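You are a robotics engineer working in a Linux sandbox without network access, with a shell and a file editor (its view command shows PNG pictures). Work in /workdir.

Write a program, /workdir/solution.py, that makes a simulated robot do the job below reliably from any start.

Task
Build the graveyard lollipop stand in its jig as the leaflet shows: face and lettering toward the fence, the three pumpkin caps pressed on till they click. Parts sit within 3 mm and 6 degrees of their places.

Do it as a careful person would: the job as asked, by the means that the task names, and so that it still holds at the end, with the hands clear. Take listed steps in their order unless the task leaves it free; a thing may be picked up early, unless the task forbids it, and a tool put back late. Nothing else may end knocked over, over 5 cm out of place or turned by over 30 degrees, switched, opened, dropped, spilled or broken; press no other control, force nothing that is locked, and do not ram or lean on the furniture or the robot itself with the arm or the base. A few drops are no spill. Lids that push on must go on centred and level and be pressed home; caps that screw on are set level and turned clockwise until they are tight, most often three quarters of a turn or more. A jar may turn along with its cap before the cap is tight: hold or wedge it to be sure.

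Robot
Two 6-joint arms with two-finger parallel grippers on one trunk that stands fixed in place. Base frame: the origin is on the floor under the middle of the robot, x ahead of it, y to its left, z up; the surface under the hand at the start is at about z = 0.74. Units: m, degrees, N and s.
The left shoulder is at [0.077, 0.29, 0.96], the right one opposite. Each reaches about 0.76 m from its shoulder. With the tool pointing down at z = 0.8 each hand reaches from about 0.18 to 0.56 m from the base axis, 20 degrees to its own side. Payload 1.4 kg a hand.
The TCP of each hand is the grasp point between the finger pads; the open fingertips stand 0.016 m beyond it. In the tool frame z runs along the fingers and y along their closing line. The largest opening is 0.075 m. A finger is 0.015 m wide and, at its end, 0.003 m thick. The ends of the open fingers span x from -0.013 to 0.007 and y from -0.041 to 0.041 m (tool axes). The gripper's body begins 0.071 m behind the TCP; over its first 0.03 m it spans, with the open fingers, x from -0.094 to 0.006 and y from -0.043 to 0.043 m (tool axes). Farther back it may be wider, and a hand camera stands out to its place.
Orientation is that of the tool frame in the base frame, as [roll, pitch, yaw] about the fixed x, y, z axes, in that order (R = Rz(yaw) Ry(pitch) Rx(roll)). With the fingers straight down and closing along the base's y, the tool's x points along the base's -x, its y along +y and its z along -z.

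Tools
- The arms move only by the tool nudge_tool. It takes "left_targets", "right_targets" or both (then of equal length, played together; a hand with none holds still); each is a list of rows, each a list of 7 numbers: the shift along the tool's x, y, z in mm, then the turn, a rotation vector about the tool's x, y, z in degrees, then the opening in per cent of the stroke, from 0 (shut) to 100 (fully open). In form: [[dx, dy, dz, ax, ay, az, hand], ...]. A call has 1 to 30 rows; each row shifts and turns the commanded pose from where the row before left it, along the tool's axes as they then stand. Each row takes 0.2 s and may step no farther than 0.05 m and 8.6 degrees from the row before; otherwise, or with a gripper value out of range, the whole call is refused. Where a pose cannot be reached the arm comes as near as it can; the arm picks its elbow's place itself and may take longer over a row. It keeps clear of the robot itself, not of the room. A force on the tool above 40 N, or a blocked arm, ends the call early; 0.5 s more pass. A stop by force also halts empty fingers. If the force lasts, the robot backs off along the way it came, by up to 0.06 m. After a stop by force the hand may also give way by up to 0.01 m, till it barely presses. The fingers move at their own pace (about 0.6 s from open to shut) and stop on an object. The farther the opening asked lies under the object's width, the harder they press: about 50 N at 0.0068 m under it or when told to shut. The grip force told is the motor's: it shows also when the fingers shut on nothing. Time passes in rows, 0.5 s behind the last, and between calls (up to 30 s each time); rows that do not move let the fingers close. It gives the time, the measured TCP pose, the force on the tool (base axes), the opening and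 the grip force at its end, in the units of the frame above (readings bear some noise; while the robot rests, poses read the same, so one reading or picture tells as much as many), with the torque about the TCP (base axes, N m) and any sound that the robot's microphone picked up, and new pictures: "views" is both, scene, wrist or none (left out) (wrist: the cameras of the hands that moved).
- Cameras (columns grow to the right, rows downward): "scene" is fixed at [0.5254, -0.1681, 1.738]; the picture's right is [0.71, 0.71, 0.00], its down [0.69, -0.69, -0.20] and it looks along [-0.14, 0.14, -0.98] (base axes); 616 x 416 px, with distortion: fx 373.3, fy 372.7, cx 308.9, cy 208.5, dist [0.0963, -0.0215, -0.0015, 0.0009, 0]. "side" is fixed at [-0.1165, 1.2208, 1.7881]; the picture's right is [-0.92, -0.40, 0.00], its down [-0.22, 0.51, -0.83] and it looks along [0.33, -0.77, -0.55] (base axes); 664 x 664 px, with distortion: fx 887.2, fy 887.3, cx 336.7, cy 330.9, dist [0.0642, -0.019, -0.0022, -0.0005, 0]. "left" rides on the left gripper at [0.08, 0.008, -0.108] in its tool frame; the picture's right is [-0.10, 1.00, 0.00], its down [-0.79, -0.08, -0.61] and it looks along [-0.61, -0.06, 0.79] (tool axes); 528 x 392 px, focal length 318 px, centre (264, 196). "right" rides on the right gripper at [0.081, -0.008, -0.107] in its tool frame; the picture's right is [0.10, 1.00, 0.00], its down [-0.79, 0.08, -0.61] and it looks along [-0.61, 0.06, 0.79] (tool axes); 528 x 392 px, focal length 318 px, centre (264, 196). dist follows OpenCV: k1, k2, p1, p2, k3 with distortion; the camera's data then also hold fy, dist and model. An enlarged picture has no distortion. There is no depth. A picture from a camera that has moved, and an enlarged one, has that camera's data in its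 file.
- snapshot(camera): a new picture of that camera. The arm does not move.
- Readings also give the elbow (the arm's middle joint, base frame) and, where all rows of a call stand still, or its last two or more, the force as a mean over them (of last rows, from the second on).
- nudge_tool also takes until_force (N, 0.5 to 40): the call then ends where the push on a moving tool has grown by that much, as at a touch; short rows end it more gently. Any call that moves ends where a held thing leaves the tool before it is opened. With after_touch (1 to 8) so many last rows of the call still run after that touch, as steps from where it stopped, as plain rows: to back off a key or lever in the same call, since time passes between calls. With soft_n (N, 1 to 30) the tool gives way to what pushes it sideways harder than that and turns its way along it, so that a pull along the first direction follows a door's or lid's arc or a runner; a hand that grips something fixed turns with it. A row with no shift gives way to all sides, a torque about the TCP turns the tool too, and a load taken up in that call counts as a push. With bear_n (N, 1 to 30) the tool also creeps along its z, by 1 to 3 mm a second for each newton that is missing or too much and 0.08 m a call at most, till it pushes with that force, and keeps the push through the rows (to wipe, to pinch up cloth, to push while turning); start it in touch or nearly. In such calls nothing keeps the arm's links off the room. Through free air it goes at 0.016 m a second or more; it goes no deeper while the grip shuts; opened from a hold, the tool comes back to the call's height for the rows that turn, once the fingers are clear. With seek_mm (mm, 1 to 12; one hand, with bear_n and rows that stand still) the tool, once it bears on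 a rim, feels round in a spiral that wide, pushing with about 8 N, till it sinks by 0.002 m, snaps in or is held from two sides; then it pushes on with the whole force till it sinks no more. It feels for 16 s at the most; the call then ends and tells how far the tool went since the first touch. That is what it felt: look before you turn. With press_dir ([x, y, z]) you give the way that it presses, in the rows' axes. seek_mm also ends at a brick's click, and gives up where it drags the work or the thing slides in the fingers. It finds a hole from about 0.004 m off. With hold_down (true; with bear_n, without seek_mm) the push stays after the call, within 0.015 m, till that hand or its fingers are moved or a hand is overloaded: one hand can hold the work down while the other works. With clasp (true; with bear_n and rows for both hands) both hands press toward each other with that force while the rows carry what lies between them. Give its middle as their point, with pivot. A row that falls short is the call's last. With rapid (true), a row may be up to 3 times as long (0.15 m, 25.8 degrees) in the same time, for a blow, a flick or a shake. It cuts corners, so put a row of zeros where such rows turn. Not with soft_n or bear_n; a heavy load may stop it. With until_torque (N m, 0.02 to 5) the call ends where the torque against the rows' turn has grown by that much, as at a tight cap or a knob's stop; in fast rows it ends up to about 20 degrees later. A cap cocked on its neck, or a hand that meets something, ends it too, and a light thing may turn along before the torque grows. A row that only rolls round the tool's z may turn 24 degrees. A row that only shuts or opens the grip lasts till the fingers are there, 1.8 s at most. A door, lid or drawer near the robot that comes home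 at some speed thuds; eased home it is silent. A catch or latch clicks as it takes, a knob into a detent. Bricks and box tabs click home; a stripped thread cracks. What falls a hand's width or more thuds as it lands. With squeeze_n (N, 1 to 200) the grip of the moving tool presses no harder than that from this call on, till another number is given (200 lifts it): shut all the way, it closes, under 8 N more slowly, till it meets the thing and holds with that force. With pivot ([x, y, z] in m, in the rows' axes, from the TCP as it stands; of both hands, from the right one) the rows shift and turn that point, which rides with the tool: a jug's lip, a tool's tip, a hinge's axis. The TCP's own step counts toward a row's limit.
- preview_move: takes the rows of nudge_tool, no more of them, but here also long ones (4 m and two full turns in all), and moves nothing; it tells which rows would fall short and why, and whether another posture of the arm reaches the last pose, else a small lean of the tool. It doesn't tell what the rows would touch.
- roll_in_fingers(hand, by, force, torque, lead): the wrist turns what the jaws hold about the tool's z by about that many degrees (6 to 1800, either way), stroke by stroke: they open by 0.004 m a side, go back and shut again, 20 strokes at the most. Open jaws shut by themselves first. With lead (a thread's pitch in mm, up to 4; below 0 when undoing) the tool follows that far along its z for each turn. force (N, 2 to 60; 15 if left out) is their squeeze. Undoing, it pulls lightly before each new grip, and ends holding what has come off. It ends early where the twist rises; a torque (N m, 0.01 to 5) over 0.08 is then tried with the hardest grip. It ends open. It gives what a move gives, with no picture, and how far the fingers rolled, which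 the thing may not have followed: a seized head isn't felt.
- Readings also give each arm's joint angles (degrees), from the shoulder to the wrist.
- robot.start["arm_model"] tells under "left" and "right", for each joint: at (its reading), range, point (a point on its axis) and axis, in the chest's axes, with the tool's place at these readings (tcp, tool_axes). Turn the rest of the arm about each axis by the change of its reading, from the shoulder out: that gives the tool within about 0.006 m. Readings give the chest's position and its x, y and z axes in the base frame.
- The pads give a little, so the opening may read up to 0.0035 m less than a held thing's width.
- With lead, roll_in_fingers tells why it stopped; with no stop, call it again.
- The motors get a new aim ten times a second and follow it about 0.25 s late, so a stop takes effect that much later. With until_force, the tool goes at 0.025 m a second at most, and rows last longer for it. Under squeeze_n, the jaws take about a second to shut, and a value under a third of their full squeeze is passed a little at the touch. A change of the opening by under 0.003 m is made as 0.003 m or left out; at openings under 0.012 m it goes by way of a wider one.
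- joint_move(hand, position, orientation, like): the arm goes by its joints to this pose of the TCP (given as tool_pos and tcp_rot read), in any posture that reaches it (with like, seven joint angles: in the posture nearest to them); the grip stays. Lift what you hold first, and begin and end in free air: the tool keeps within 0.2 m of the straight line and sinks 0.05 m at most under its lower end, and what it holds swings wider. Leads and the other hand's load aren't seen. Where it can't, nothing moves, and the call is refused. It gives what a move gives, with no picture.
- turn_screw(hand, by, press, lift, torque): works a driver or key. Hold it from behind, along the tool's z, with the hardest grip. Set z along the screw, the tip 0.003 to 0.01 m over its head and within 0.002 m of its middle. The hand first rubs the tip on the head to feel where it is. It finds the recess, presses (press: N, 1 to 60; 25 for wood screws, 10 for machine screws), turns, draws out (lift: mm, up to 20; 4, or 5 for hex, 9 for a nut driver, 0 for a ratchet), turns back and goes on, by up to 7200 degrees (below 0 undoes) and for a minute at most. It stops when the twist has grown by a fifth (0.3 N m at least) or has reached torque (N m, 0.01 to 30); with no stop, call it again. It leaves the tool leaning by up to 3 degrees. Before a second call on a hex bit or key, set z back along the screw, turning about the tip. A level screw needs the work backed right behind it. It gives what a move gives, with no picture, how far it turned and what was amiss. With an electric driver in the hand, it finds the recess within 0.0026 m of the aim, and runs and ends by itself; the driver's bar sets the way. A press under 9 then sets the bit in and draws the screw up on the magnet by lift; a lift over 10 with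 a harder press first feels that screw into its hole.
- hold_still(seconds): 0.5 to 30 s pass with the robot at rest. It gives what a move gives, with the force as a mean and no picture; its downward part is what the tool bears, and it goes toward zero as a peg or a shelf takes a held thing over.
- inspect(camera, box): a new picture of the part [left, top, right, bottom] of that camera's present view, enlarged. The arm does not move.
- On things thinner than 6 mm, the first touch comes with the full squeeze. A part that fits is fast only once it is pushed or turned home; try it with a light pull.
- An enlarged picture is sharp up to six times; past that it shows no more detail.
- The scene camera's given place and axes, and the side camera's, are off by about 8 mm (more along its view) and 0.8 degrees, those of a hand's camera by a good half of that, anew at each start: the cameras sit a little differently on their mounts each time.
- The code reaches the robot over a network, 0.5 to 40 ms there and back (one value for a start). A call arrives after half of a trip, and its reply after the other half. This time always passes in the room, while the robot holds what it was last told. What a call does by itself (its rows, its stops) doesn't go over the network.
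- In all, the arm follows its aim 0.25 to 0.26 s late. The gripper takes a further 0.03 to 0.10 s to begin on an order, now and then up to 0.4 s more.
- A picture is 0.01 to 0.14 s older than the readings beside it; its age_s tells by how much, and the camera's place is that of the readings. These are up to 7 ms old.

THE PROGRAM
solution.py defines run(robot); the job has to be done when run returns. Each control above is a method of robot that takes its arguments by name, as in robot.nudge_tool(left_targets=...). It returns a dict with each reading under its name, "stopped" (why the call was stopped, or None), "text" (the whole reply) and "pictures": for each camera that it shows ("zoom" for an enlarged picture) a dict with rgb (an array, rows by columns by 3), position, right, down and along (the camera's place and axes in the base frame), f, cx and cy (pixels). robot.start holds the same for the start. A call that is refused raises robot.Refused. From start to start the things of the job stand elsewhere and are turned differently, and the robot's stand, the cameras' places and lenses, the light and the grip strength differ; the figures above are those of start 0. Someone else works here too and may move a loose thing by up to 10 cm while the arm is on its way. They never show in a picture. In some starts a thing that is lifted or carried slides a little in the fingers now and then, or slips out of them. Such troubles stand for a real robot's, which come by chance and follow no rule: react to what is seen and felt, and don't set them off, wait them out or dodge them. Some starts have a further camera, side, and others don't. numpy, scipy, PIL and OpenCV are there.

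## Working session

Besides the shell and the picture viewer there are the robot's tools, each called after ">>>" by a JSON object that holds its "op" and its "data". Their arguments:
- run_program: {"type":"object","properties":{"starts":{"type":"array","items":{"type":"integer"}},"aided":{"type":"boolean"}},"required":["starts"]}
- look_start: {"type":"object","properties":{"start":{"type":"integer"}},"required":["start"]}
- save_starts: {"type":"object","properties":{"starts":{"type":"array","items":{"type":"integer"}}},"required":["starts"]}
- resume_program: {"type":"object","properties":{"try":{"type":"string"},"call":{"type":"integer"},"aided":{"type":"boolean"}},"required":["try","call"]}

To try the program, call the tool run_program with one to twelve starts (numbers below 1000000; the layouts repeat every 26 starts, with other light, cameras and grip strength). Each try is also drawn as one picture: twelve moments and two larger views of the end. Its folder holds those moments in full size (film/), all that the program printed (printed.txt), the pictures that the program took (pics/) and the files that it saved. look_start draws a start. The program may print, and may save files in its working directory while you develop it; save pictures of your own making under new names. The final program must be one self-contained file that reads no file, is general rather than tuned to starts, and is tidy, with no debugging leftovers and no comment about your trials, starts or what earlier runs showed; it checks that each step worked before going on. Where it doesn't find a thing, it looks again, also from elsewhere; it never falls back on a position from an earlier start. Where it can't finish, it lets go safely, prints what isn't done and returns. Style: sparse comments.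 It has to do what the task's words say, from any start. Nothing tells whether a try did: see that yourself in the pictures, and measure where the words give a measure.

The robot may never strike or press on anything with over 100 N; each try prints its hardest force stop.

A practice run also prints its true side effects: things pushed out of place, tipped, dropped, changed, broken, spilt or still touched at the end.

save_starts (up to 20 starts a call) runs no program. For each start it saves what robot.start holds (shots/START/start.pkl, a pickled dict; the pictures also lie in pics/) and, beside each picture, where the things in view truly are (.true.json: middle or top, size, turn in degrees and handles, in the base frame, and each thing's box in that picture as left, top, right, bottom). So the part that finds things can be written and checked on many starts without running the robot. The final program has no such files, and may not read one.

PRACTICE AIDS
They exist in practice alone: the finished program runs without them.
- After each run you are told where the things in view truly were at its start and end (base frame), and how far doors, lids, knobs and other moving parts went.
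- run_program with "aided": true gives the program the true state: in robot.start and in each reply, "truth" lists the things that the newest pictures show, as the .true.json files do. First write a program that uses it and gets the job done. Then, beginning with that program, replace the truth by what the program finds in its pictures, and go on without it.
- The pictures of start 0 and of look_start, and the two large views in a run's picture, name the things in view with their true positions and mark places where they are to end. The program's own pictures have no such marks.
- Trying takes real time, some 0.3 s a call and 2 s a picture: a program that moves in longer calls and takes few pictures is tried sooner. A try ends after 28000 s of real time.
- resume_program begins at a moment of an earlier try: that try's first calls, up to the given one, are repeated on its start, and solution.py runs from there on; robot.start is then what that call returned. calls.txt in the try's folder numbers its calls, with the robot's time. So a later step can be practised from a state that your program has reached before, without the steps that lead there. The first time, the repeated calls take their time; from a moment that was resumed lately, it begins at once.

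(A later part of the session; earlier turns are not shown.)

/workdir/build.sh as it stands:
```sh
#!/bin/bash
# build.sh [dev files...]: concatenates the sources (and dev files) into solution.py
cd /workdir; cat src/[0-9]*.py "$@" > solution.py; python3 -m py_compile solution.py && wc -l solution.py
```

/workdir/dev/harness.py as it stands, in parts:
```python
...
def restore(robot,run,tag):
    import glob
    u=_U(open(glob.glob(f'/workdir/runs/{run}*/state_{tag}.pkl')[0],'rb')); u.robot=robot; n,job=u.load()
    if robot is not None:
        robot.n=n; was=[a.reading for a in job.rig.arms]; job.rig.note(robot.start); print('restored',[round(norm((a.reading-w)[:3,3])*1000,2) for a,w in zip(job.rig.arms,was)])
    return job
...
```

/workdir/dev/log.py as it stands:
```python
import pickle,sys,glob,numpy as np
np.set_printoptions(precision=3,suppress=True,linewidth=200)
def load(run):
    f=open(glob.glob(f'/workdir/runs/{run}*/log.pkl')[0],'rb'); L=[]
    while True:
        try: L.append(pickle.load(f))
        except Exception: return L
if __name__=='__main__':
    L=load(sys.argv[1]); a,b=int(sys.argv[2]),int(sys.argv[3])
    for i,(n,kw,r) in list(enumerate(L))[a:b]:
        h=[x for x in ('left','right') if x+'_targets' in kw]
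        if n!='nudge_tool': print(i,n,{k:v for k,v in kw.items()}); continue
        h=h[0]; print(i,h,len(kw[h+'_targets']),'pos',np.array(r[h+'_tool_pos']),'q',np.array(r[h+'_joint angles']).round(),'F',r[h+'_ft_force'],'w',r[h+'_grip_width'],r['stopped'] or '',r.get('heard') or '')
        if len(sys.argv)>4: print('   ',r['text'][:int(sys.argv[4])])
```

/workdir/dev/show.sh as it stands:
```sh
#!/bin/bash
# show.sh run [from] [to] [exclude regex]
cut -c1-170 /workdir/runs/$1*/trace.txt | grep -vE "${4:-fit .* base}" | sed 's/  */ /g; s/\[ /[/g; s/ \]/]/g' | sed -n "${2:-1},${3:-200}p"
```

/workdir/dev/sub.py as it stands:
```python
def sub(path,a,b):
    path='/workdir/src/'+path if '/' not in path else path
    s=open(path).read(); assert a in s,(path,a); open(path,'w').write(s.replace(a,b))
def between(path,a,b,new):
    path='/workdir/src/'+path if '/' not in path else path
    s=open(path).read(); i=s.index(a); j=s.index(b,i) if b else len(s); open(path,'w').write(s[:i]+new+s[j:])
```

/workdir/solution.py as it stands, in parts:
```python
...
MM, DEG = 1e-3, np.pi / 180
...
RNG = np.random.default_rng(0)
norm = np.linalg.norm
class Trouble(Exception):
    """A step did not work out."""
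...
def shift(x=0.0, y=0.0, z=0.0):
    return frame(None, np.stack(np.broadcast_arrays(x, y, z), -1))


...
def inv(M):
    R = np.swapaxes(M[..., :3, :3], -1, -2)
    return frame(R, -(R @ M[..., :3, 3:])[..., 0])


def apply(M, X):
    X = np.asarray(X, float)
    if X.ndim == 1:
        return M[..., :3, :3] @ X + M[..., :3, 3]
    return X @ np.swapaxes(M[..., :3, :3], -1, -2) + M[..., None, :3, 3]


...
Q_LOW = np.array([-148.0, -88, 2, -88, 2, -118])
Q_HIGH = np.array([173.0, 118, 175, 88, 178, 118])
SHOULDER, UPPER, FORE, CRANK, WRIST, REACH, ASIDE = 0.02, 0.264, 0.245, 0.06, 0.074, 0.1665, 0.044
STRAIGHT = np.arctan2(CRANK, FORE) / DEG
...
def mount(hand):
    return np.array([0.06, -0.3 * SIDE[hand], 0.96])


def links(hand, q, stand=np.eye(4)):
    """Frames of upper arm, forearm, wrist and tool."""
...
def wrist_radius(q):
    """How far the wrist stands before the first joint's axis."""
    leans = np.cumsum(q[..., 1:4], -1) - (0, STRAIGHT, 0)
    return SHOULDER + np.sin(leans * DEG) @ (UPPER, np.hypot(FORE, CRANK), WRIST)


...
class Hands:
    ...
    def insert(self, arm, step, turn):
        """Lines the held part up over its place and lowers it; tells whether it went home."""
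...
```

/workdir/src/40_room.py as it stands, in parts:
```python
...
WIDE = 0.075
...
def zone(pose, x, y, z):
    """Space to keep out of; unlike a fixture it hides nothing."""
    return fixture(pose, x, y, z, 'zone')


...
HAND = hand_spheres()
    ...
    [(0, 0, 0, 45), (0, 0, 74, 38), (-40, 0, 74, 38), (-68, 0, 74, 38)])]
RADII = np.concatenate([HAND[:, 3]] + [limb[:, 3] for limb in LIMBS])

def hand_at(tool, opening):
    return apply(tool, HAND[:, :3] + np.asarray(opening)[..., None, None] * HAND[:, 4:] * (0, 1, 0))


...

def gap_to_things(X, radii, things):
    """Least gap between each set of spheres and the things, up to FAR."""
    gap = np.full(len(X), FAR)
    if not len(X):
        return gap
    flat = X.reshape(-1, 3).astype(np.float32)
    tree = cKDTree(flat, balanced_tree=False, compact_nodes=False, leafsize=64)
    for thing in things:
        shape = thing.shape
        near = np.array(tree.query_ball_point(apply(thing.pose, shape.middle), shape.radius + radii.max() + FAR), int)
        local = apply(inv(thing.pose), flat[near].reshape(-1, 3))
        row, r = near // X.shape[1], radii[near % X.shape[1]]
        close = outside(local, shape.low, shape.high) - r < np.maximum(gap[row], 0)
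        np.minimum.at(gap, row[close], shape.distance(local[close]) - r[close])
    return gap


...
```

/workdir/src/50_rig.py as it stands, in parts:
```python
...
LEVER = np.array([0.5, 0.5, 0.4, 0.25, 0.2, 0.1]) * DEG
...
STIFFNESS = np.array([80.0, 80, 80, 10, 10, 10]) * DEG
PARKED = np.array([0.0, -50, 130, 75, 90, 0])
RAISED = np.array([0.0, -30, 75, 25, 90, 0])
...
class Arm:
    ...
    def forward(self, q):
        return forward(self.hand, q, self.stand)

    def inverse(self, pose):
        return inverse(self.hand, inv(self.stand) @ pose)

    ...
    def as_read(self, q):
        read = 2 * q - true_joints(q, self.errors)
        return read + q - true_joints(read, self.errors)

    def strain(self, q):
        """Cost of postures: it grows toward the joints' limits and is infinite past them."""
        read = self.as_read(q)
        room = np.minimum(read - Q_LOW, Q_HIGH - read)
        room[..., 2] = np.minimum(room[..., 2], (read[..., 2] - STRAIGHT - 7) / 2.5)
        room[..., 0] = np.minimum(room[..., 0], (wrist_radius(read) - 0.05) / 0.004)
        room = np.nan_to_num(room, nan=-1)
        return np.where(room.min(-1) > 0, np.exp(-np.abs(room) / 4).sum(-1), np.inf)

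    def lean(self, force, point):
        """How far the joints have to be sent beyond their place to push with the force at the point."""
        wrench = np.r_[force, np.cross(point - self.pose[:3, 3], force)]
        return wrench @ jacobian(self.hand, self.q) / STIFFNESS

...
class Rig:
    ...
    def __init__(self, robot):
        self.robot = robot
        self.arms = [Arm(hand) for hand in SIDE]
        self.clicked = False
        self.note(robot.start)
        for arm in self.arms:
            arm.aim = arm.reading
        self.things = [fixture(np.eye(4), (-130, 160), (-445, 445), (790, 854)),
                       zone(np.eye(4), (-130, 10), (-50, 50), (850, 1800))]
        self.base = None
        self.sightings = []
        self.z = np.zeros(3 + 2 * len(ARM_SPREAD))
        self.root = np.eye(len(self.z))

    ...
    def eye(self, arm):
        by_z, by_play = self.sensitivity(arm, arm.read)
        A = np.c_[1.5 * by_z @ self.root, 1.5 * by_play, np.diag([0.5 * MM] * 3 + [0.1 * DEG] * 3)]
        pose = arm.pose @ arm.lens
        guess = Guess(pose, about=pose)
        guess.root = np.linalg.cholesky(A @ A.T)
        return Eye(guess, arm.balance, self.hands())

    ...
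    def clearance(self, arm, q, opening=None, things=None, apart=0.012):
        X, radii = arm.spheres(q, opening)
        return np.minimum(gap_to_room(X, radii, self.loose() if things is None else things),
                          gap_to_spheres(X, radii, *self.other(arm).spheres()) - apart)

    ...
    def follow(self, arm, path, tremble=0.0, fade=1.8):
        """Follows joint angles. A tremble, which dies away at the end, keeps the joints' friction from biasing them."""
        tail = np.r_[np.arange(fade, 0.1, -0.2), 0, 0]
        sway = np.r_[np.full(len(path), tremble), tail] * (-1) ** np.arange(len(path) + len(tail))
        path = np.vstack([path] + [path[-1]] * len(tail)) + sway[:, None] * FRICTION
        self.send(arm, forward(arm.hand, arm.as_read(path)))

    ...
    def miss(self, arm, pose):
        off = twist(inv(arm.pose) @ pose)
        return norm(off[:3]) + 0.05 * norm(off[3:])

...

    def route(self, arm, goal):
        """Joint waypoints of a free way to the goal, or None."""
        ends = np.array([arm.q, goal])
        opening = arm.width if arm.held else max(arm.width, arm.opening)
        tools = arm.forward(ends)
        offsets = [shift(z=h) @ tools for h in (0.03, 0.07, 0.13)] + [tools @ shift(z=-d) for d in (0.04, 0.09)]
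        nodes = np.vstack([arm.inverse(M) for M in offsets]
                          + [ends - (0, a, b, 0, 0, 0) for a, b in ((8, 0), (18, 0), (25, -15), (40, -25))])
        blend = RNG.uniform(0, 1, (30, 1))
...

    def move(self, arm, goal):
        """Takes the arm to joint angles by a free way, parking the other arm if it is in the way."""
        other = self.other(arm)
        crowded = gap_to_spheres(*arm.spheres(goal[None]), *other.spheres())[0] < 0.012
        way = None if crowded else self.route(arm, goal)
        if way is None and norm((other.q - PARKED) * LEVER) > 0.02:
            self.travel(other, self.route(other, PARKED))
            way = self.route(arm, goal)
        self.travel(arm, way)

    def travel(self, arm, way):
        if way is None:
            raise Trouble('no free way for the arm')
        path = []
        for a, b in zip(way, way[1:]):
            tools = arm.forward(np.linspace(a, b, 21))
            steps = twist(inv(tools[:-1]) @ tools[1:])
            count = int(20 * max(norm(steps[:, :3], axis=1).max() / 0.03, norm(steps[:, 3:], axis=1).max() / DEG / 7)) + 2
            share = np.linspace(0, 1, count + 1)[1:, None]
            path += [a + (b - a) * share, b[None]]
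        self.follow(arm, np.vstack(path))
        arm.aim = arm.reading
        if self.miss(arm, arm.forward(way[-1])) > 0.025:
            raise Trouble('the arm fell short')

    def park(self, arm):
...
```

```bash
cd /workdir && cat > /tmp/p.py <<'E'
import sys; sys.path.insert(0,'dev')
from sub import *
sub('40_room.py','''def gap_to_things(X, radii, things):''','''def gap_to_own_arm(hand, q):
    """Gap that is left before the robot would hold the hand off its own upper arm and mount."""
    upper, _, _, tool = links(hand, q)
    X = hand_at(np.eye(4), WIDE)[OUTERMOST]
    on_arm, on_mount = apply(inv(upper) @ tool, X), apply(tool, X) - mount(hand)
    return (np.minimum(norm(on_arm - np.clip(on_arm, 0, (0, 0, UPPER)), axis=-1) - 0.048,
                       norm(on_mount - np.clip(on_mount, (0, 0, -0.11), 0), axis=-1) - 0.065) - HAND[OUTERMOST, 3]).min(-1)


def gap_to_things(X, radii, things):''')
sub('40_room.py','''RADII = np.concatenate''','''OUTERMOST = ConvexHull(HAND[:, :3] + WIDE * HAND[:, 4:] * (0, 1, 0)).vertices
RADII = np.concatenate''')
between('50_rig.py','    def strain(self, q):','    def lean(self','''    def leeway(self, q):
        """Room to each joint's limits, in degrees; other limits of the posture are scaled to count alike."""
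        read = self.as_read(q)
        room = np.minimum(read - Q_LOW, Q_HIGH - read)
        room[..., 0] = np.minimum(room[..., 0], (wrist_radius(read) - 0.05) / 0.004)
        elbow = np.array((read[..., 2] - STRAIGHT - 7) / 2.5)
        folded = (read[..., 2] > 118) & (room.min(-1) > -9)
        elbow[folded] = gap_to_own_arm(self.hand, read[folded]) / (0.8 * MM)
        room[..., 2] = np.minimum(room[..., 2], elbow)
        return np.nan_to_num(room, nan=-9)

    def strain(self, q):
        """Cost of postures: it grows toward the limits and is infinite past them."""
        room = self.leeway(q)
        return np.where(room.min(-1) > 0, np.exp(-np.abs(room) / 4).sum(-1), np.inf)

''')
sub('50_rig.py','PARKED = np.array([0.0, -50, 130, 75, 90, 0])','PARKED = np.array([0.0, -48, 124, 73, 90, 0])')
between('50_rig.py','    def route(self, arm, goal):','    def move(self, arm','''    def waypoints(self, arm, ends):
        """Postures that may serve on the way between two others."""
        tools = arm.forward(ends)
        aside = np.repeat(tools, 12, 0)
        aside[:, :3, 3] += RNG.uniform((-0.03, -0.06, 0.01), (0.08, 0.06, 0.1), (24, 3))
        offsets = [shift(z=h) @ tools for h in (0.03, 0.07, 0.13)] + [tools @ shift(z=-d) for d in (0.04, 0.09)]
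        blend = RNG.uniform(0, 1, (36, 1))
        high = blend * ends[0] + (1 - blend) * ends[1] + RNG.normal((0, -20, 0, 0, 0, 0), (15, 15, 18, 15, 15, 30), (36, 6))
        raised = [ends - (0, a, b, 0, 0, 0) for a, b in ((8, 0), (18, 0), (25, -15), (40, -25), (0, 15), (10, 25))]
        nodes = np.vstack([arm.inverse(np.concatenate([aside, *offsets])), *raised, high, PARKED, RAISED])
        return nodes[np.isfinite(arm.strain(nodes))]

    def route(self, arm, goal, tries=3):
        """Joint waypoints of a free way to the goal, or None."""
        ends = np.array([arm.q, goal])
        opening = arm.width if arm.held else max(arm.width, arm.opening)
        nodes = self.waypoints(arm, ends)
        nodes = np.vstack([ends, nodes[self.clearance(arm, nodes, opening) > 0.004]])
        at_ends, leeway = self.clearance(arm, ends, opening), min(arm.leeway(ends).min(), 0) - 1
        length = norm((nodes[:, None] - nodes) * LEVER, axis=2) + 0.03
        free = set()

        def blocked(i, j):
            q = np.linspace(nodes[i], nodes[j], int(length[i, j] / 0.008))
            need = (at_ends + 0.15 * norm((q[:, None] - ends) * LEVER, axis=2)).min(1)
            return (arm.leeway(q).min() < leeway
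                    or (self.clearance(arm, q, opening) < np.minimum(need, 0.015) - 1.5 * MM).any())

        for _ in range(200):
            before = dijkstra(length, indices=0, return_predecessors=True)[1]
            if before[1] < 0:
                break
            way = [1]
            while way[0]:
                way.insert(0, before[way[0]])
            for i, j in zip(way, way[1:]):
                if (i, j) not in free and blocked(i, j):
                    length[i, j] = length[j, i] = np.inf
                    break
                free.add((i, j))
            else:
                return nodes[way]
        return self.route(arm, goal, tries - 1) if tries > 1 else None

''')
sub('50_rig.py','''        self.follow(arm, np.vstack(path))
        arm.aim = arm.reading
        if self.miss(arm, arm.forward(way[-1])) > 0.025:
            raise Trouble('the arm fell short')
''','''        path = np.vstack([way[0], *path])
        self.follow(arm, path[1:])
        arm.aim = arm.reading
        if self.miss(arm, arm.forward(way[-1])) > 0.025:
            self.follow(arm, path[norm((path - arm.q) * LEVER, axis=1).argmin()::-1])
            arm.aim = arm.reading
            raise Trouble('the arm fell short')
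''')
E
python3 /tmp/p.py && ./build.sh dev/trace.py dev/harness.py && cat > /tmp/e.py <<'E'
import sys,os,time; sys.path.insert(0,'/workdir'); os.chdir('/tmp')
exec(open('/workdir/solution.py').read())
import builtins; P=builtins.print
np.set_printoptions(precision=1,suppress=True,linewidth=200)
job=restore(None,'025',0); rig=job.rig; L,R=rig.arms
P(len(OUTERMOST))
for q in ([-10,-5,135,66,78,-2],[3,-7,150,33,86,21],[4,-35,135,61,90,-5],[10,-45,151,60,71,-46],PARKED,[-19,10,145,33,53,-85]): P(q,R.leeway(np.array(q,float)))
L.read=PARKED.copy(); R.read=np.array([-19.,10,145,33,53,-85]); R.width=R.opening=0.0357
P(rig.clearance(R,R.q[None],R.width)*1000)
for k in range(6):
    t=time.time(); w=rig.route(R,PARKED,1); P(None if w is None else len(w),time.time()-t)
import pickle
D=pickle.load(open('/workdir/runs/026_start0/body.pkl','rb')); a=Arm('right')
P(np.sort([gap_to_own_arm('right',p[k])*1000 for h,p,k,t in D if k is not None])[:30])
E
python3 /tmp/e.py
```

```text
2603 solution.py
13
[-10, -5, 135, 66, 78, -2] [ 38.4  83.2 -18.   20.9  77.1 112.5]
[3, -7, 150, 33, 86, 21] [ 34.9  81.2 -11.5  54.1  85.1 100.5]
[4, -35, 135, 61, 90, -5] [ 23.7  53.3  -8.1  26.1  86.9 109.5]
[10, -45, 151, 60, 71, -46] [13.4 43.3 -1.4 27.1 70.1 68.5]
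[  0. -48. 124.  73.  90.   0.] [  8.7  40.3  14.   14.2  86.9 114.5]
[-19, 10, 145, 33, 53, -85] [41.1 98.2 30.5 54.  52.1 29.5]
[2.4]
3 0.08418703079223633
3 0.09546184539794922
3 0.0723886489868164
3 0.07660412788391113
3 0.1916801929473877
3 0.06995725631713867
[-26.8 -26.5 -24.  -20.6 -19.5 -19.  -17.5 -16.7 -16.6 -15.9 -15.5 -14.9 -13.9 -11.5 -11.4 -10.6 -10.6  -9.8  -9.   -8.6  -8.4  -8.1  -7.8  -7.1  -5.7  -4.1  -3.8  -2.9  -2.9  -1.9]
```

```bash
cd /workdir && cat > /tmp/p.py <<'E'
import sys; sys.path.insert(0,'dev')
from sub import *
sub('40_room.py','''OUTERMOST = ConvexHull(HAND[:, :3] + WIDE * HAND[:, 4:] * (0, 1, 0)).vertices''','''OUTERMOST = np.union1d(ConvexHull(HAND[:, :3] + WIDE * HAND[:, 4:] * (0, 1, 0)).vertices, np.arange(20, len(HAND), 7))''')
sub('50_rig.py','''                       zone(np.eye(4), (-130, 10), (-50, 50), (850, 1800))]''','''                       zone(np.eye(4), (-130, 164), (-449, 449), (786, 858)),
                       zone(np.eye(4), (-130, 10), (-50, 50), (850, 1800))]''')
E
python3 /tmp/p.py && ./build.sh dev/trace.py dev/harness.py && python3 /tmp/e.py | tail -1; head -20 dev/sv.py; (python3 dev/t9.py 0 1 2 3 4 5 6 > /tmp/o1 2>&1 & python3 dev/t9.py 7 8 9 10 11 12 13 14 15 > /tmp/o2 2>&1; wait; cat /tmp/o1 /tmp/o2 | cut -c1-330)
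```

```text
2604 solution.py
[-26.8 -26.5 -24.  -20.6 -19.5 -19.  -17.5 -16.7 -16.6 -15.9 -15.5 -14.9 -13.9 -11.5 -11.4 -10.6 -10.6  -9.8  -9.   -8.6  -8.4  -8.1  -7.8  -7.4  -5.8  -5.7  -4.1  -3.8  -2.9  -2.9]
exec(open('/workdir/dev/lib.py').read())
LAY=pickle.load(open('/workdir/dev/layouts.pkl','rb')); SV=[0,1,2,3,4,5,6,7,8,10,11,13,14]
def rundir(s): return _g.glob(f'/workdir/runs/02[23]_start{s}')[0]
def scene(s):
    pic,m,bal,fb,arms=pickle.load(open(rundir(s)+'/scene.pkl','rb')); base=pickle.load(open(rundir(s)+'/bal.pkl','rb'))[1]
    bl=[]
    for h,q,w in arms:
        a=Arm(h); a.read=q; a.width=w; bl+=a.blockers()
    eye=Eye(Guess(camera_pose(pic),8,0.8),bal,bl); eye.guess=Guess(base@inv(fb)@camera_pose(pic),(3,3,8),0.6)
    wide,v=View(pic,eye),View(m,eye); f=sight(eye,SHAPES['base'],base,[v])
    D=base@inv(shift(*LAY[s]['base'][:2,3],BASE_Z)); truth=[Thing(k,D@M) for k,M in map(truepose,LAY[s]['truth'])]
    return wide,v,base,truth,f
def surveyed(s,show=False):
    w,v,b,T,f=scene(s); rig=Rig(Fake(s)); rig.first_base=b; rig.base=Thing('base',b); rig.things+=[rig.base]+surroundings(b)
    parts=[Thing(st.kind) for st in leaflet_steps()]
    S=Survey(rig,parts,v.eye.pose,v.eye.balance); sc={}; S.trace=lambda p,x:sc.__setitem__(p,x.merit if x else 0)
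    S.update(v,parts); return rig,S,parts,T,v,sc
0 [relay pur r3.9s up0 d0] peg r1.9 for r4.6 yel l5.9 pur r3.6 red r4.4 gho r3.7 rou r0.7 poi r0.7 cro r1.3 pos r1.6 pos l1.9 pos l1.9 rai r1.9 (6.8) [relay cap l1.6 up1 d0] cap r3.4 cap l4.0 cap l3.7 131
1 [relay pos r0.2 up1 d0] peg r1.8 for r3.8 yel l3.0 pur l4.8 red l3.7 gho r0.7 rou r1.7 poi r0.4 cro r0.6 pos r1.5 pos r1.4 pos r2.9 rai r1.9 cap r4.9 cap r5.4 cap l4.0 78
2 [relay yel l3.9s up0 d0] peg r0.3 for r6.0 yel r2.6 pur r5.9 red r4.1 gho r3.7 rou r0.4 poi r0.9 cro r1.3 pos l1.8 pos l1.6 pos l2.0 rai r1.9 cap r6.5 cap l5.3 cap l4.0 76
3 peg r0.6 for r4.9 yel l4.9 pur l4.2 red l6.4 gho r4.1 rou r0.4 poi r0.6 cro r1.3 pos r1.5 pos l1.8 pos l3.0 rai r2.0 cap r6.2 cap l5.5 cap l4.3 26
4 [relay pur linfs up0 d0] [relay pos linfs up1 d0] peg r2.4 for r6.0 yel r2.8 pur r3.6 red r5.1 gho r4.7 rou r0.5 poi r1.7 cro r1.3 pos r1.5 pos r1.5 pos r1.5 rai r2.0 (7.4) [relay cap l1.5 up1 d0] cap r3.4 cap l6.5 cap l4.9 54
5 [relay pur linfs up0 d0] peg r2.3 for r6.2 yel r4.7 pur r3.6 red r4.3 gho r4.7 rou r0.5 poi r1.0 cro r1.3 pos r1.5 pos r1.6 pos l1.6 rai l2.0 (6.8) [relay cap l1.5 up1 d0] cap r3.4 cap l4.8 cap l3.8 46
6 peg r0.5 for r5.9 (7.3) [relay yel l2.7s up0 d0] yel r2.6 pur l5.0 red l4.9 gho r4.7 rou r0.8 poi l1.4 cro r1.3 pos r1.5 pos l2.0 (inf) [relay pos l2.6s up0 d0] pos r5.8 rai l2.0 (6.7) [relay cap l1.5 up1 d0] cap r3.4 cap l4.8 cap l3.7 63
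7 [relay yel l3.2s up0 d0] peg r2.4 for r5.5 yel l2.5 (8.0) [relay pur l2.5s up0 d0] pur r3.6 red r4.3 gho r3.8 rou r0.6 poi r1.3 cro r1.3 pos r1.5 pos l2.0 pos l2.7 rai r2.0 (6.7) [relay cap l1.6 up1 d0] cap r3.4 cap l5.5 cap l4.3 155
8 [relay pur linfs up0 d0] [relay red linfs up0 d0] peg r2.4 for r6.1 yel l2.7 pur l4.2 red r4.2 gho r4.7 rou r2.3 poi r1.2 cro r1.4 pos r1.5 pos r1.5 pos l1.6 rai l2.3 (7.4) [relay cap l1.5 up1 d0] cap r3.5 cap l5.6 cap l4.4 114
Traceback (most recent call last):
  File "/workdir/dev/t9.py", line 20, in <module>
    t0=time.time(); rig,parts=world(s); steps=leaflet_steps(); out=[]
                              ~~~~~^^^
  File "/workdir/dev/t9.py", line 3, in world
    b=pickle.load(open(rundir(s)+'/bal.pkl','rb'))[1]; D=b@inv(shift(*LAY[s]['base'][:2,3],BASE_Z))
                       ~~~~~~^^^
  File "<string>", line 3, in rundir
IndexError: list index out of range
```

>>> {"op": "run_program", "data": {"starts": [0,3]}}

```text
start 0: the program ran to its end; ended at 2724 s after 1400 calls; force stops 0; side effects: none; picture: runs/027_start0/film.png
truly, at the start (base frame, m): pegged tree half middle [0.513, -0.289, 0.816], turned -101.0 degrees; forked tree half middle [0.579, -0.302, 0.817], turned -101.0 degrees; round gravestone middle [0.368, -0.301, 0.782], turned -101.0 degrees; cross gravestone middle [0.436, -0.315, 0.788], turned -101.0 degrees; pointed gravestone middle [0.383, -0.223, 0.786], turned -101.0 degrees; plywood ghost middle [0.452, -0.236, 0.796], turned -101.0 degrees; fence post middle [0.65, 0.058, 0.768], turned 169.0 degrees; fence post middle [0.199, 0.049, 0.768], turned -145.0 degrees; fence post middle [0.6, 0.112, 0.768], turned 70.0 degrees; fence rail middle [0.33, -0.042, 0.756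], turned -118.0 degrees; yellow ball lollipop middle [0.2, 0.219, 0.748], turned -161.0 degrees; purple ball lollipop middle [0.625, -0.036, 0.748], turned 20.0 degrees; red ball lollipop middle [0.361, 0.11, 0.748], turned -96.0 degrees; pumpkin cap middle [0.404, 0.293, 0.771], turned -95.0 degrees; pumpkin cap middle [0.468, 0.288, 0.771], turned -95.0 degrees; pumpkin cap middle [0.533, 0.282, 0.771], turned -95.0 degrees
truly, at the end (base frame, m): pegged tree half middle [0.521, -0.125, 0.824], turned -89.0 degrees; forked tree half middle [0.521, -0.126, 0.839], turned 1.0 degrees; round gravestone middle [0.499, 0.063, 0.79], turned -90.0 degrees; cross gravestone middle [0.499, 0.005, 0.796], turned -89.0 degrees; pointed gravestone middle [0.499, -0.053, 0.794], turned -90.0 degrees; plywood ghost middle [0.551, -0.053, 0.804], turned -90.0 degrees; fence post middle [0.449, 0.07, 0.781], turned -128.0 degrees; fence post middle [0.449, -0.14, 0.781], turned -23.0 degrees; fence post middle [0.449, -0.035, 0.781], turned 95.0 degrees; fence rail middle [0.449, -0.034, 0.794], turned -90.0 degrees; yellow ball lollipop middle [0.55, 0.075, 0.799], turned -30.0 degrees; purple ball lollipop middle [0.551, 0.039, 0.799], turned -69.0 degrees; red ball lollipop middle [0.552, -0.001, 0.799], turned 104.0 degrees; pumpkin cap middle [0.449, 0.07, 0.811], turned 156.0 degrees; pumpkin cap middle [0.449, -0.035, 0.811], turned -101.0 degrees; pumpkin cap middle [0.449, -0.14, 0.811], turned -175.0 degrees
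The stand is built.
calls 1400 real 2748 in calls 2388

start 3: the program ran to its end; ended at 398 s after 170 calls; force stops 0; side effects: none; picture: runs/027_start3/film.png
truly, at the start (base frame, m): pegged tree half middle [0.56, -0.38, 0.816], turned -88.0 degrees; forked tree half middle [0.628, -0.378, 0.817], turned -88.0 degrees; round gravestone middle [0.421, -0.423, 0.782], turned -88.0 degrees; cross gravestone middle [0.491, -0.422, 0.788], turned -88.0 degrees; pointed gravestone middle [0.419, -0.344, 0.786], turned -88.0 degrees; plywood ghost middle [0.489, -0.342, 0.796], turned -88.0 degrees; fence post middle [0.263, 0.248, 0.768], turned -112.0 degrees; fence post middle [0.733, 0.091, 0.768], turned -108.0 degrees; fence post middle [0.712, 0.194, 0.768], turned 66.0 degrees; fence rail middle [0.436, -0.118, 0.756], turned -89.0 degrees; yellow ball lollipop middle [0.389, -0.044, 0.748], turned -42.0 degrees; purple ball lollipop middle [0.308, -0.171, 0.748], turned -94.0 degrees; red ball lollipop middle [0.363, -0.102, 0.748], turned 108.0 degrees; pumpkin cap middle [0.391, 0.209, 0.771], turned -88.0 degrees; pumpkin cap middle [0.455, 0.211, 0.771], turned -88.0 degrees; pumpkin cap middle [0.52, 0.213, 0.771], turned -88.0 degrees
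truly, at the end (base frame, m): pegged tree half middle [0.571, -0.175, 0.824], turned 90.0 degrees; forked tree half middle [0.627, -0.378, 0.817], turned -88.0 degrees; round gravestone middle [0.421, -0.423, 0.782], turned -88.0 degrees; cross gravestone middle [0.491, -0.421, 0.788], turned -88.0 degrees; pointed gravestone middle [0.418, -0.343, 0.786], turned -88.0 degrees; plywood ghost middle [0.488, -0.342, 0.796], turned -88.0 degrees; fence post middle [0.263, 0.248, 0.768], turned -112.0 degrees; fence post middle [0.733, 0.091, 0.768], turned -108.0 degrees; fence post middle [0.712, 0.194, 0.768], turned 66.0 degrees; fence rail middle [0.436, -0.118, 0.756], turned -89.0 degrees; yellow ball lollipop middle [0.389, -0.044, 0.748], turned -42.0 degrees; purple ball lollipop middle [0.308, -0.171, 0.748], turned -94.0 degrees; red ball lollipop middle [0.363, -0.102, 0.748], turned 108.0 degrees; pumpkin cap middle [0.391, 0.209, 0.771], turned -88.0 degrees; pumpkin cap middle [0.455, 0.211, 0.771], turned -88.0 degrees; pumpkin cap middle [0.52, 0.213, 0.771], turned -88.0 degrees
forked: no free way for the arm
forked: no free way for the arm
forked: no free way for the arm
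forked: no free way for the arm
forked: no free way for the arm
forked: no free way for the arm
forked: no free way for the arm
forked: no free way for the arm
Not done: forked, yellow, purple, red, ghost, round, pointed, cross, post, post, post, rail, cap, cap, cap
calls 170 real 347 in calls 270
```

View /workdir/runs/027_start0/film.png

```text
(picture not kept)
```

```bash
cd /workdir && cp solution.py dev/solution_027.py && sed -i 's#/workdir/runs/$1\*/#/workdir/runs/$1*/#' dev/show.sh && dev/show.sh 027_start3 1 200 "fit .*base|lower|push |find " | cut -c1-150 | tail -32 | head -22; echo ======; dev/show.sh 027_start0 1 600 "fit |lower|push |find |hover|shut|survey|checkpoint|let_go|pushed|examine" | cut -c1-120
```

```text
 checkpoint 1 call 154
forked: no free way for the arm
 [156] recover 
forked: no free way for the arm
 [157] recover 
forked: no free way for the arm
 [158] recover 
forked: no free way for the arm
 [159] recover 
forked: no free way for the arm
 [160] recover 
forked: no free way for the arm
 [161] recover 
forked: no free way for the arm
 [162] recover 
forked: no free way for the arm
 [163] recover 
forked: no free way for the arm
 [164] recover 
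forked: no free way for the arm
 [165] recover 
forked: no free way for the arm
======
 [111] pick right purple w26 play 30 tilt 47 at [-2. -2. 88.]
 [125] present right
 [134] set_down right
 down 0 [-3.4 1.7 0.3 0.7 0.7 0.] F [-1. -0.9 7.] w 27.4 
 STEP 0 pegged
 result 166.3 [-7.4 -166.5 -8. -0.6 -0. -11.5] F [0.8 -0.5 -0.3] w 75.0 
 [166] pick right pegged w9 play 14 tilt 19 at [0. 26. 103.]
 [178] insert right tilt 20 at [0. 26. 103.]
 result 0.6 [0.1 -0.1 0.5 -0.2 -0.3 -0.2] F [0.3 0.5 -0.6] w 75.0 
 STEP 1 forked
 result 189.1 [-178.9 -59.9 -21.7 -0.7 0.2 -101.6] F [0.2 0.1 0.1] w 75.0 
 [227] pick right forked w58 play 14 tilt 40 at [3. -0. 116.]
 [239] hand_over to left w9 tilt 80 at [0. 28. 71.] gap 4.1
 [262] insert left tilt 80 at [-0. 28. 71.]
 result 1.4 [-1.2 0.6 1. 0. 0.3 0.9] F [-1. 0.4 -0.3] w 19.2 
 STEP 2 yellow
 result 384.9 [-335.2 96.2 -5.6 -78.9 50.1 85.5] F [0.1 1.4 -0.1] w 74.7 
 [332] pick left yellow w4 play 14 tilt 13 at [-4. -1. 57.]
 [342] hand_over to right w26 tilt 60 at [-4. 2. 88.] gap 15.5
 [366] insert right tilt 60 at [-4. 2. 88.]
 plumb [-0.6 0.8 0.] [0.1 0.6 0.6 0.3 -0.4 -104.3] F [-0.6 -0.6 0.1] w 24.3 
 plumb [-0.2 0.4 0.] [0.1 0.2 0.6 0.1 -0.3 -103.4] F [-0.6 0.4 1.] w 24.3 
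 result 2.9 [-0.4 0.6 0.5 3.4 2.6 -102.7] F [0.2 0. -0.7] w 75.0 
 STEP 3 purple
 result 409.8 [-334.6 -225.1 -4.4 39.7 76.6 -47.] F [-0.2 0.4 -0.2] w 75.0 
 [431] pick right purple w26 play 14 tilt 7 at [-4. 0. 90.]
 [442] hand_over to left w4 tilt 40 at [0. 0. 45.] gap 6.7
 [466] insert left tilt 40 at [-0. 0. 44.]
 circle 19.2 [0.5 -1.4 16.4 -0.4 -0. -0.1] F [0. -0.2 0.] w 3.0 
 plumb [1.1 1.7 -0.] [0.9 1.6 -11.2 -0.1 0.1 -89.9] F [-0.2 0.2 -0.8] w 3.0 
 plumb [0.7 0.9 -0.] [1.1 1.3 -11.5 0.4 0. -89.6] F [0.7 1.1 0.3] w 3.0 
 plumb [0.1 0.9 -0.] [0.2 2. -10.4 0.6 0.5 -89.7] F [0.3 1. 0.1] w 3.0 
 plumb [0.1 1.4 -0.] [0.3 2. -11.5 0.4 0.2 -89.6] F [0.8 -0.6 0.4] w 3.0 
 result 11.1 [-0.7 2. -10.8 -1.4 1.3 -89.4] F [0.4 0. -0.3] w 13.7 
 result 3.0 [-0.8 1. -2.7 1. 0.3 -88.5] F [0.6 -0.1 -0.1] w 75.0 
 STEP 4 red
 result 225.6 [-139.6 106.7 -5.3 -118. 2.5 132.5] F [-0.6 0.4 0.6] w 75.0 
 [565] pick right red w26 play 14 tilt 13 at [-4. 0. 91.]
 [579] insert right tilt 70 at [-4. 0. 91.]
 plumb [0.2 -0.3 0.] [0.6 -0.2 0.4 -0. -0.3 29.8] F [0.4 -0.5 -0.4] w 24.1 
 result 2.5 [0.2 1. 0.6 3.8 -0.4 30.] F [0.9 0.6 -0.3] w 75.0 
 STEP 5 ghost
 strokes ghost -1.0 347 0.22508362
 strokes ghost -1.0 703 0.27742696
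 strokes ghost -1.0 1653 1.1658491
 strokes ghost -1.0 3803 1.3503385
 result 209.2 [-97.8 -184.3 -8. 0.5 -0.3 -10.7] F [-0.5 -0.2 0.2] w 75.0 
 [643] pick right ghost w37 play 14 tilt 31 at [0. 0. 71.]
 [654] insert right tilt 31 at [-0. -0. 70.]
 result 0.4 [0.4 1. 0.3 1.2 -0.3 0.4] F [-0.2 0. -0.4] w 75.0 
 STEP 6 round
 strokes round -1.0 1225 0.65321356
 strokes round -1.0 3117 0.9057866
 result 388.5 [-130.6 -366. -7.2 -0.7 -0.5 -11.2] F [-0.1 0.7 0.9] w 75.0 
 [704] pick right round w44 play 14 tilt 41 at [3. -0. 20.]
 [715] insert right tilt 40 at [3. -0. 20.]
 circle 15.5 [-0.5 -0.4 12.4 0. 0.2 0.1] F [1. 1.5 -1.4] w 42.6 
 result 0.4 [0.2 0. 0.3 -0.3 -0.3 0.4] F [0.1 0.1 -0.1] w 75.0 
 STEP 7 pointed
 strokes pointed -1.0 909 0.31453633
 strokes pointed -1.0 2092 0.48967594
 result 205.8 [-115.3 -170.4 -7.8 -0.2 -0.1 -11.1] F [-0.1 -0.3 -0.4] w 75.0 
 [770] pick right pointed w9 play 14 tilt 10 at [0. 1. 47.]
 [781] insert right tilt 10 at [0. 1. 47.]
 result 0.5 [-0.1 0.1 0.4 -0.1 0. -0.2] F [0.7 0.7 0.4] w 75.0 
 STEP 8 cross
 strokes cross -1.0 443 0.35642636
 strokes cross -1.0 979 0.56022733
 result 327.4 [-61.4 -321.7 -7.9 -0.3 -0.2 -10.7] F [0. 0. -0.7] w 75.0 
 [832] pick right cross w44 play 14 tilt 40 at [3. -0. 45.]
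 [842] insert right tilt 40 at [3. -0. 46.]
 result 0.4 [-0.1 0.4 -0.1 -0. 0.3 1.5] F [-0.7 -0.5 0.3] w 75.0 
 STEP 9 post
 result 313.6 [-251.6 186.7 -13.6 -0.5 0.5 14.1] F [-0.4 -1.5 -1.3] w 75.0 
 [892] pick right post w15 play 14 tilt 10 at [0. 0. 17.]
 [908] insert right tilt 10 at [-0. 0. 16.]
 result 0.4 [0.2 0. 0.1 1. -0.4 134.2] F [-0.5 -0.5 -0.4] w 75.0 
 STEP 10 post
 result 211.8 [151.5 147.3 -13.6 0.1 -0.1 0.2] F [1.6 0. 0.8] w 75.0 
 [959] pick left post w15 play 14 tilt 40 at [-0. 0. 17.]
 [972] insert left tilt 40 at [0. -1. 21.]
 circle 13.4 [0.2 0.8 11.6 0.1 0.1 -0.1] F [0.8 -0.9 0.3] w 13.5 
 result 0.3 [0.1 0.2 -0.1 -0.3 -0.1 30.7] F [0.8 -0.9 -0.3] w 24.5 
 STEP 11 post
 result 202.2 [201.4 -11.8 -13.6 0.1 -0.2 16.] F [0.2 -0.4 0.1] w 75.0 
 [1028] pick left post w15 play 14 tilt 50 at [0. -0. 17.]
 [1039] insert left tilt 50 at [0. -1. 21.]
 result 0.3 [0.2 0.2 0.2 -0.1 -0.2 75.5] F [0. -0.3 -0.5] w 25.5 
 STEP 12 rail
 result 125.5 [-119.3 -5.5 -38.6 0.2 -0. 152.3] F [0.1 -0.1 -1.3] w 25.5 
 [1089] pick right rail w20 play 14 tilt 10 at [0. 0. 4.]
 [1099] insert right tilt 10 at [0. 0. 5.]
 result 0.6 [0.1 0.4 0.4 4.7 -0.2 179.8] F [-0.4 -0.2 0.] w 75.0 
 STEP 13 cap
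 result 434.4 [83.7 424.1 -37.5 -2.3 0.4 0.] F [0.3 0.9 0.] w 75.0 
 [1148] pick left cap w24 play 14 tilt 28 at [-1. -2. 15.]
 [1160] insert left tilt 29 at [-1. -2. 15.]
 result 1.0 [0.2 0.2 1. 1.7 0.1 -90.8] F [0.1 0.1 0.] w 33.6 
 STEP 14 cap
 result 327.7 [19.2 324.5 -38. -2.4 -0. 1.] F [-0.4 -0.3 -0.8] w 75.0 
 [1213] pick left cap w24 play 14 tilt 12 at [0. 0. 12.]
 [1226] insert left tilt 11 at [-0. -0. 13.]
 result 1.6 [-0. 0.1 1.4 -4. -0.7 -0.8] F [0.5 -0.7 -0.5] w 33.6 
 STEP 15 cap
 result 206.3 [-27.4 200.9 -37.8 -0. -1.9 -0.5] F [-0.6 0.1 0.3] w 74.9 
 [1309] pick left cap w24 play 14 tilt 2 at [0. 0. 12.]
 [1321] insert left tilt 2 at [-1. 0. 12.]
 circle 10.7 [-1.5 -0.4 8. -0.4 0.1 -0.] F [1.4 -0.1 0.1] w 21.7 
 result 1.1 [-0.1 0.4 0.9 -2.1 -0.5 -90.] F [-0.1 -0.2 -0.3] w 33.6 
 [1356] review 
 result 0.3 [0.3 -0.2 0.2 -0.1 -0.1 1.] F [-0.1 -0.8 -0.9] w 75.0 
 result 0.8 [-0.8 0.4 0.6 0. 0.3 1.2] F [-0.1 -0.8 -0.9] w 75.0 
 result 2.7 [-0.4 0.4 0.5 3.1 2.1 -102.8] F [-0.1 -0.8 -0.9] w 75.0 
 result 0.6 [-0.2 0.3 0.5 0.4 0.3 -88.8] F [-0.1 -0.8 -0.9] w 75.0 
 result 2.7 [0.2 1. 0.9 3.9 0. 29.7] F [-0.1 -0.8 -0.9] w 75.0 
 result 0.8 [0.8 0.5 0.3 -0.2 -0.5 -0.2] F [-0.1 -0.8 -0.9] w 75.0 
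 result 0.5 [0.4 0.3 0.4 0.4 -0.3 -0.5] F [-0.1 -0.8 -0.9] w 75.0 
 result 0.6 [0.3 0.3 0.5 -0. -0.3 -1.] F [-0.1 -0.8 -0.9] w 75.0 
 result 1.0 [0.3 0.7 0.8 0.3 -0.3 0.8] F [-0.1 -0.8 -0.9] w 75.0 
 result 0.7 [0.2 0.4 0.4 0.2 0.5 134.2] F [-0.1 -0.8 -0.9] w 75.0 
 result 1.5 [0.1 -0.3 -1.5 -2. 0.8 30.4] F [-0.1 -0.8 -0.9] w 75.0 
 result 0.8 [-0. -0.2 -0.8 -1.6 0.5 75.2] F [-0.1 -0.8 -0.9] w 75.0 
 result 0.4 [0.3 0.2 -0.3 0.7 -0. -180.] F [-0.1 -0.8 -0.9] w 75.0 
 result 1.2 [0.6 0.9 1.2 3.7 0.4 -90.7] F [-0.1 -0.8 -0.9] w 75.0 
 result 1.5 [0.3 -0.1 1.3 -4. 0.7 -1.] F [-0.1 -0.8 -0.9] w 75.0 
 result 1.4 [-0.1 0. 1.3 -3.2 0.7 -90.] F [-0.1 -0.8 -0.9] w 75.0 
The stand is built.
calls 1400 real 2748 in calls 2388
```

```bash
cd /workdir && dev/show.sh 027_start0 1 900 "fit .*base|find " | awk '/STEP 3 /,/STEP 4 /' | cut -c1-130 | tail -36; dev/show.sh 027_start3 1 200 "fit .*base|lower|push |find " | cut -c1-150 | awk '/STEP 0 /,/STEP 1 /' | tail -8;  python3 dev/log.py 027_start3 140 158 | cut -c1-160
```

```text
 fit 108 purple sup 0.60 n 730 z [-1.3 0.5 1.4 -0.6 -0.4 0.6] sd 1.68
 fit 109 purple sup 0.60 n 732 z [-0.4 0.3 0.6 -0.3 -0. 0.5] sd 2.26
 fit 110 purple sup 0.59 n 728 z [-0.2 0.1 0.3 -0.2 0. 0.4] sd 1.95
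 hover [2. 0.5 34.] [2. 0.5 34. -1. -0.8 -2.4] F [0.3 1.3 -0.2] w 3.0 
 fit 113 purple sup 0.60 n 737 z [0.1 -0.1 -0. -0.3 -0.1 0.3] sd 1.86
 fit 114 purple sup 0.60 n 740 z [-0.1 0.1 -0.1 -0.3 -0.2 0.1] sd 0.85
 fit 115 purple sup 0.55 n 745 z [-0. -0.2 -0.1 -0.3 -0. 0.2] sd 1.22
 hover [1. -0.2 24.4] [1. -0.2 24.4 -0.3 -0.4 -1.1] F [-0.4 0.3 -0.2] w 3.0 
 lower 15.4 [0.7 0.9 19.1 0.2 -0.3 0.2] F [-1.3 2.3 1.] w 3.0 
 lower 10.1 [1.1 4.6 19.2 1.4 -0.1 0.3] F [1.7 -1.3 1.4] w 3.0 
 circle 19.2 [0.5 -1.4 16.4 -0.4 -0. -0.1] F [0. -0.2 0.] w 3.0 
 lower 7.4 [-0.1 -0.5 7.7 -0.1 0. -0.] F [0.4 -1.1 0.1] w 3.0 
 lower -1.3 [0.7 -0. -0.2 0.1 -0.1 0.1] F [-0.7 -0.5 -0.4] w 3.0 
 push 4 [544.7 44.9 798.] F [0.1 0.3 4.] w 3.0 
 pushed 0 [0.3 -0. -0.6 0.1 -0.1 0.3] F [-0.6 0.3 0.5] w 3.0 
 fit 118 purple sup 0.73 n 460 z [-0.4 0.2 0.1 0.1 0.1 -0.] sd 2.45
 fit 119 purple sup 0.89 n 444 z [-1.1 -0.6 1.9 0. -0. 0.1] sd 1.78
 plumb [1.1 1.7 -0.] [0.9 1.6 -11.2 -0.1 0.1 -89.9] F [-0.2 0.2 -0.8] w 3.0 
 fit 122 purple sup 0.89 n 475 z [0.3 -0.1 0.5 0.1 0. -0.1] sd 1.51
 plumb [0.7 0.9 -0.] [1.1 1.3 -11.5 0.4 0. -89.6] F [0.7 1.1 0.3] w 3.0 
 fit 125 purple sup 0.91 n 475 z [0.2 -0.3 0.1 0. 0.1 0.2] sd 1.51
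 plumb [0.1 0.9 -0.] [0.2 2. -10.4 0.6 0.5 -89.7] F [0.3 1. 0.1] w 3.0 
 fit 128 purple sup 0.90 n 470 z [-0. -0.1 0.1 -0.1 0. 0.1] sd 1.44
 plumb [0.1 1.4 -0.] [0.3 2. -11.5 0.4 0.2 -89.6] F [0.8 -0.6 0.4] w 3.0 
 [522] let_go left w 3.6 F [-0.6 1. -0.6]
 fit 131 purple sup 0.52 n 574 z [-0.3 -0.6 0.2 -0.6 -0.1 -0.1] sd 0.85
 result 11.1 [-0.7 2. -10.8 -1.4 1.3 -89.4] F [0.4 0. -0.3] w 13.7 
 [540] survey lost: []
 [540] examine purple [52. 76. 59.] tilt 2
 fit 133 purple sup 0.88 n 741 z [-0.9 -0.6 4.1 0.2 -0.5 0.2] sd 1.34
 fit 134 purple sup 0.36 n 613 z [0.7 -1. 0.7 0.2 -1. 0.2] sd 1.66
 fit 135 purple sup 0.29 n 695 z [1.8 1.3 1.8 1.1 -0.9 0.6] sd 2.42
 fit 136 purple sup 0.32 n 827 z [-0.4 0.8 -0.6 0. -0.2 0.8] sd 2.35
 fit 137 purple sup 0.31 n 519 z [3.2 1.3 1. 0.3 0.4 0.3] sd 1.72
 result 3.0 [-0.8 1. -2.7 1. 0.3 -88.5] F [0.6 -0.1 -0.1] w 75.0 
 STEP 4 red
 hover [-2.4 -1.1 27.1] [-2.3 -1.2 27.1 0.4 0.2 -0.] F [1.2 -0.3 -1.1] w 8.5 
 fit 36 pegged sup 0.77 n 1018 z [0. -0.3 -0.1 -0. -0. 0.] sd 0.18
 hover [-0.7 0.2 20.6] [-0.6 0.2 20.6 0.1 0.1 -0.1] F [0.7 -0.2 -1.] w 8.5 
 pushed 0 [-0.7 -1.1 -0.6 -0.4 0.1 -0.1] F [1.4 -1.1 -0.4] w 8.5 
 [145] let_go right w 8.5 F [1.4 -1.1 -0.4]
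 fit 39 pegged sup 0.85 n 957 z [0.9 1.2 1.2 0.2 0.1 -0.1] sd 0.26
 result 0.7 [-0. 0.1 0.5 -0.8 0.1 179.7] F [-0.4 -0.1 -0.4] w 75.0 
 STEP 1 forked
140 inspect {'camera': 'right', 'box': [202, 130, 334, 228]}
141 right 11 pos [ 0.573 -0.178  0.823] q [-0. 72.  0. 38. 72. 57. 88.] F [-1.1, 0.6, -0.9] w 0.0085  
142 right 10 pos [ 0.573 -0.177  0.815] q [-0. 74.  0. 37. 72. 57. 88.] F [1.6, -0.2, 0.3] w 0.0085  
143 right 10 pos [ 0.573 -0.177  0.81 ] q [-0. 74.  0. 38. 71. 57. 88.] F [-1.5, 0.9, 0.8] w 0.0085  
144 right 7 pos [ 0.573 -0.178  0.809] q [-0. 74.  0. 37. 72. 57. 88.] F [1.8, -1.0, 4.0] w 0.0085  
145 right 8 pos [ 0.573 -0.177  0.81 ] q [-0. 73.  0. 39. 71. 57. 88.] F [1.4, -1.1, -0.4] w 0.0085  
146 right 9 pos [ 0.573 -0.177  0.81 ] q [-0. 73.  0. 39. 70. 57. 88.] F [1.8, -0.1, -0.7] w 0.0085  
147 right 3 pos [ 0.574 -0.177  0.813] q [-0. 73.  0. 38. 71. 57. 88.] F [1.6, -1.0, -1.1] w 0.0185  
148 right 8 pos [ 0.573 -0.175  0.811] q [-0. 73.  0. 38. 71. 56. 88.] F [-7.6, 0.4, 0.9] w 0.0185  
149 right 16 pos [ 0.573 -0.2    0.85 ] q [-3. 72.  0. 32. 80. 57. 85.] F [-0.4, -0.4, 0.2] w 0.0185  
150 hold_still {'seconds': 0.5}
151 snapshot {'camera': 'left'}
152 inspect {'camera': 'left', 'box': [43, 30, 357, 263]}
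153 hold_still {'seconds': 0.5}
154 snapshot {'camera': 'right'}
155 left 30 pos [0.198 0.298 1.027] q [  1. -48.   0. 124.  72.  90.  -0.] F [0.9, -0.6, -0.4] w 0.075  
156 left 5 pos [0.198 0.298 1.027] q [  2. -47.   0. 124.  72.  91.   0.] F [0.1, 0.8, 0.7] w 0.075  
157 hold_still {'seconds': 0.5}
```

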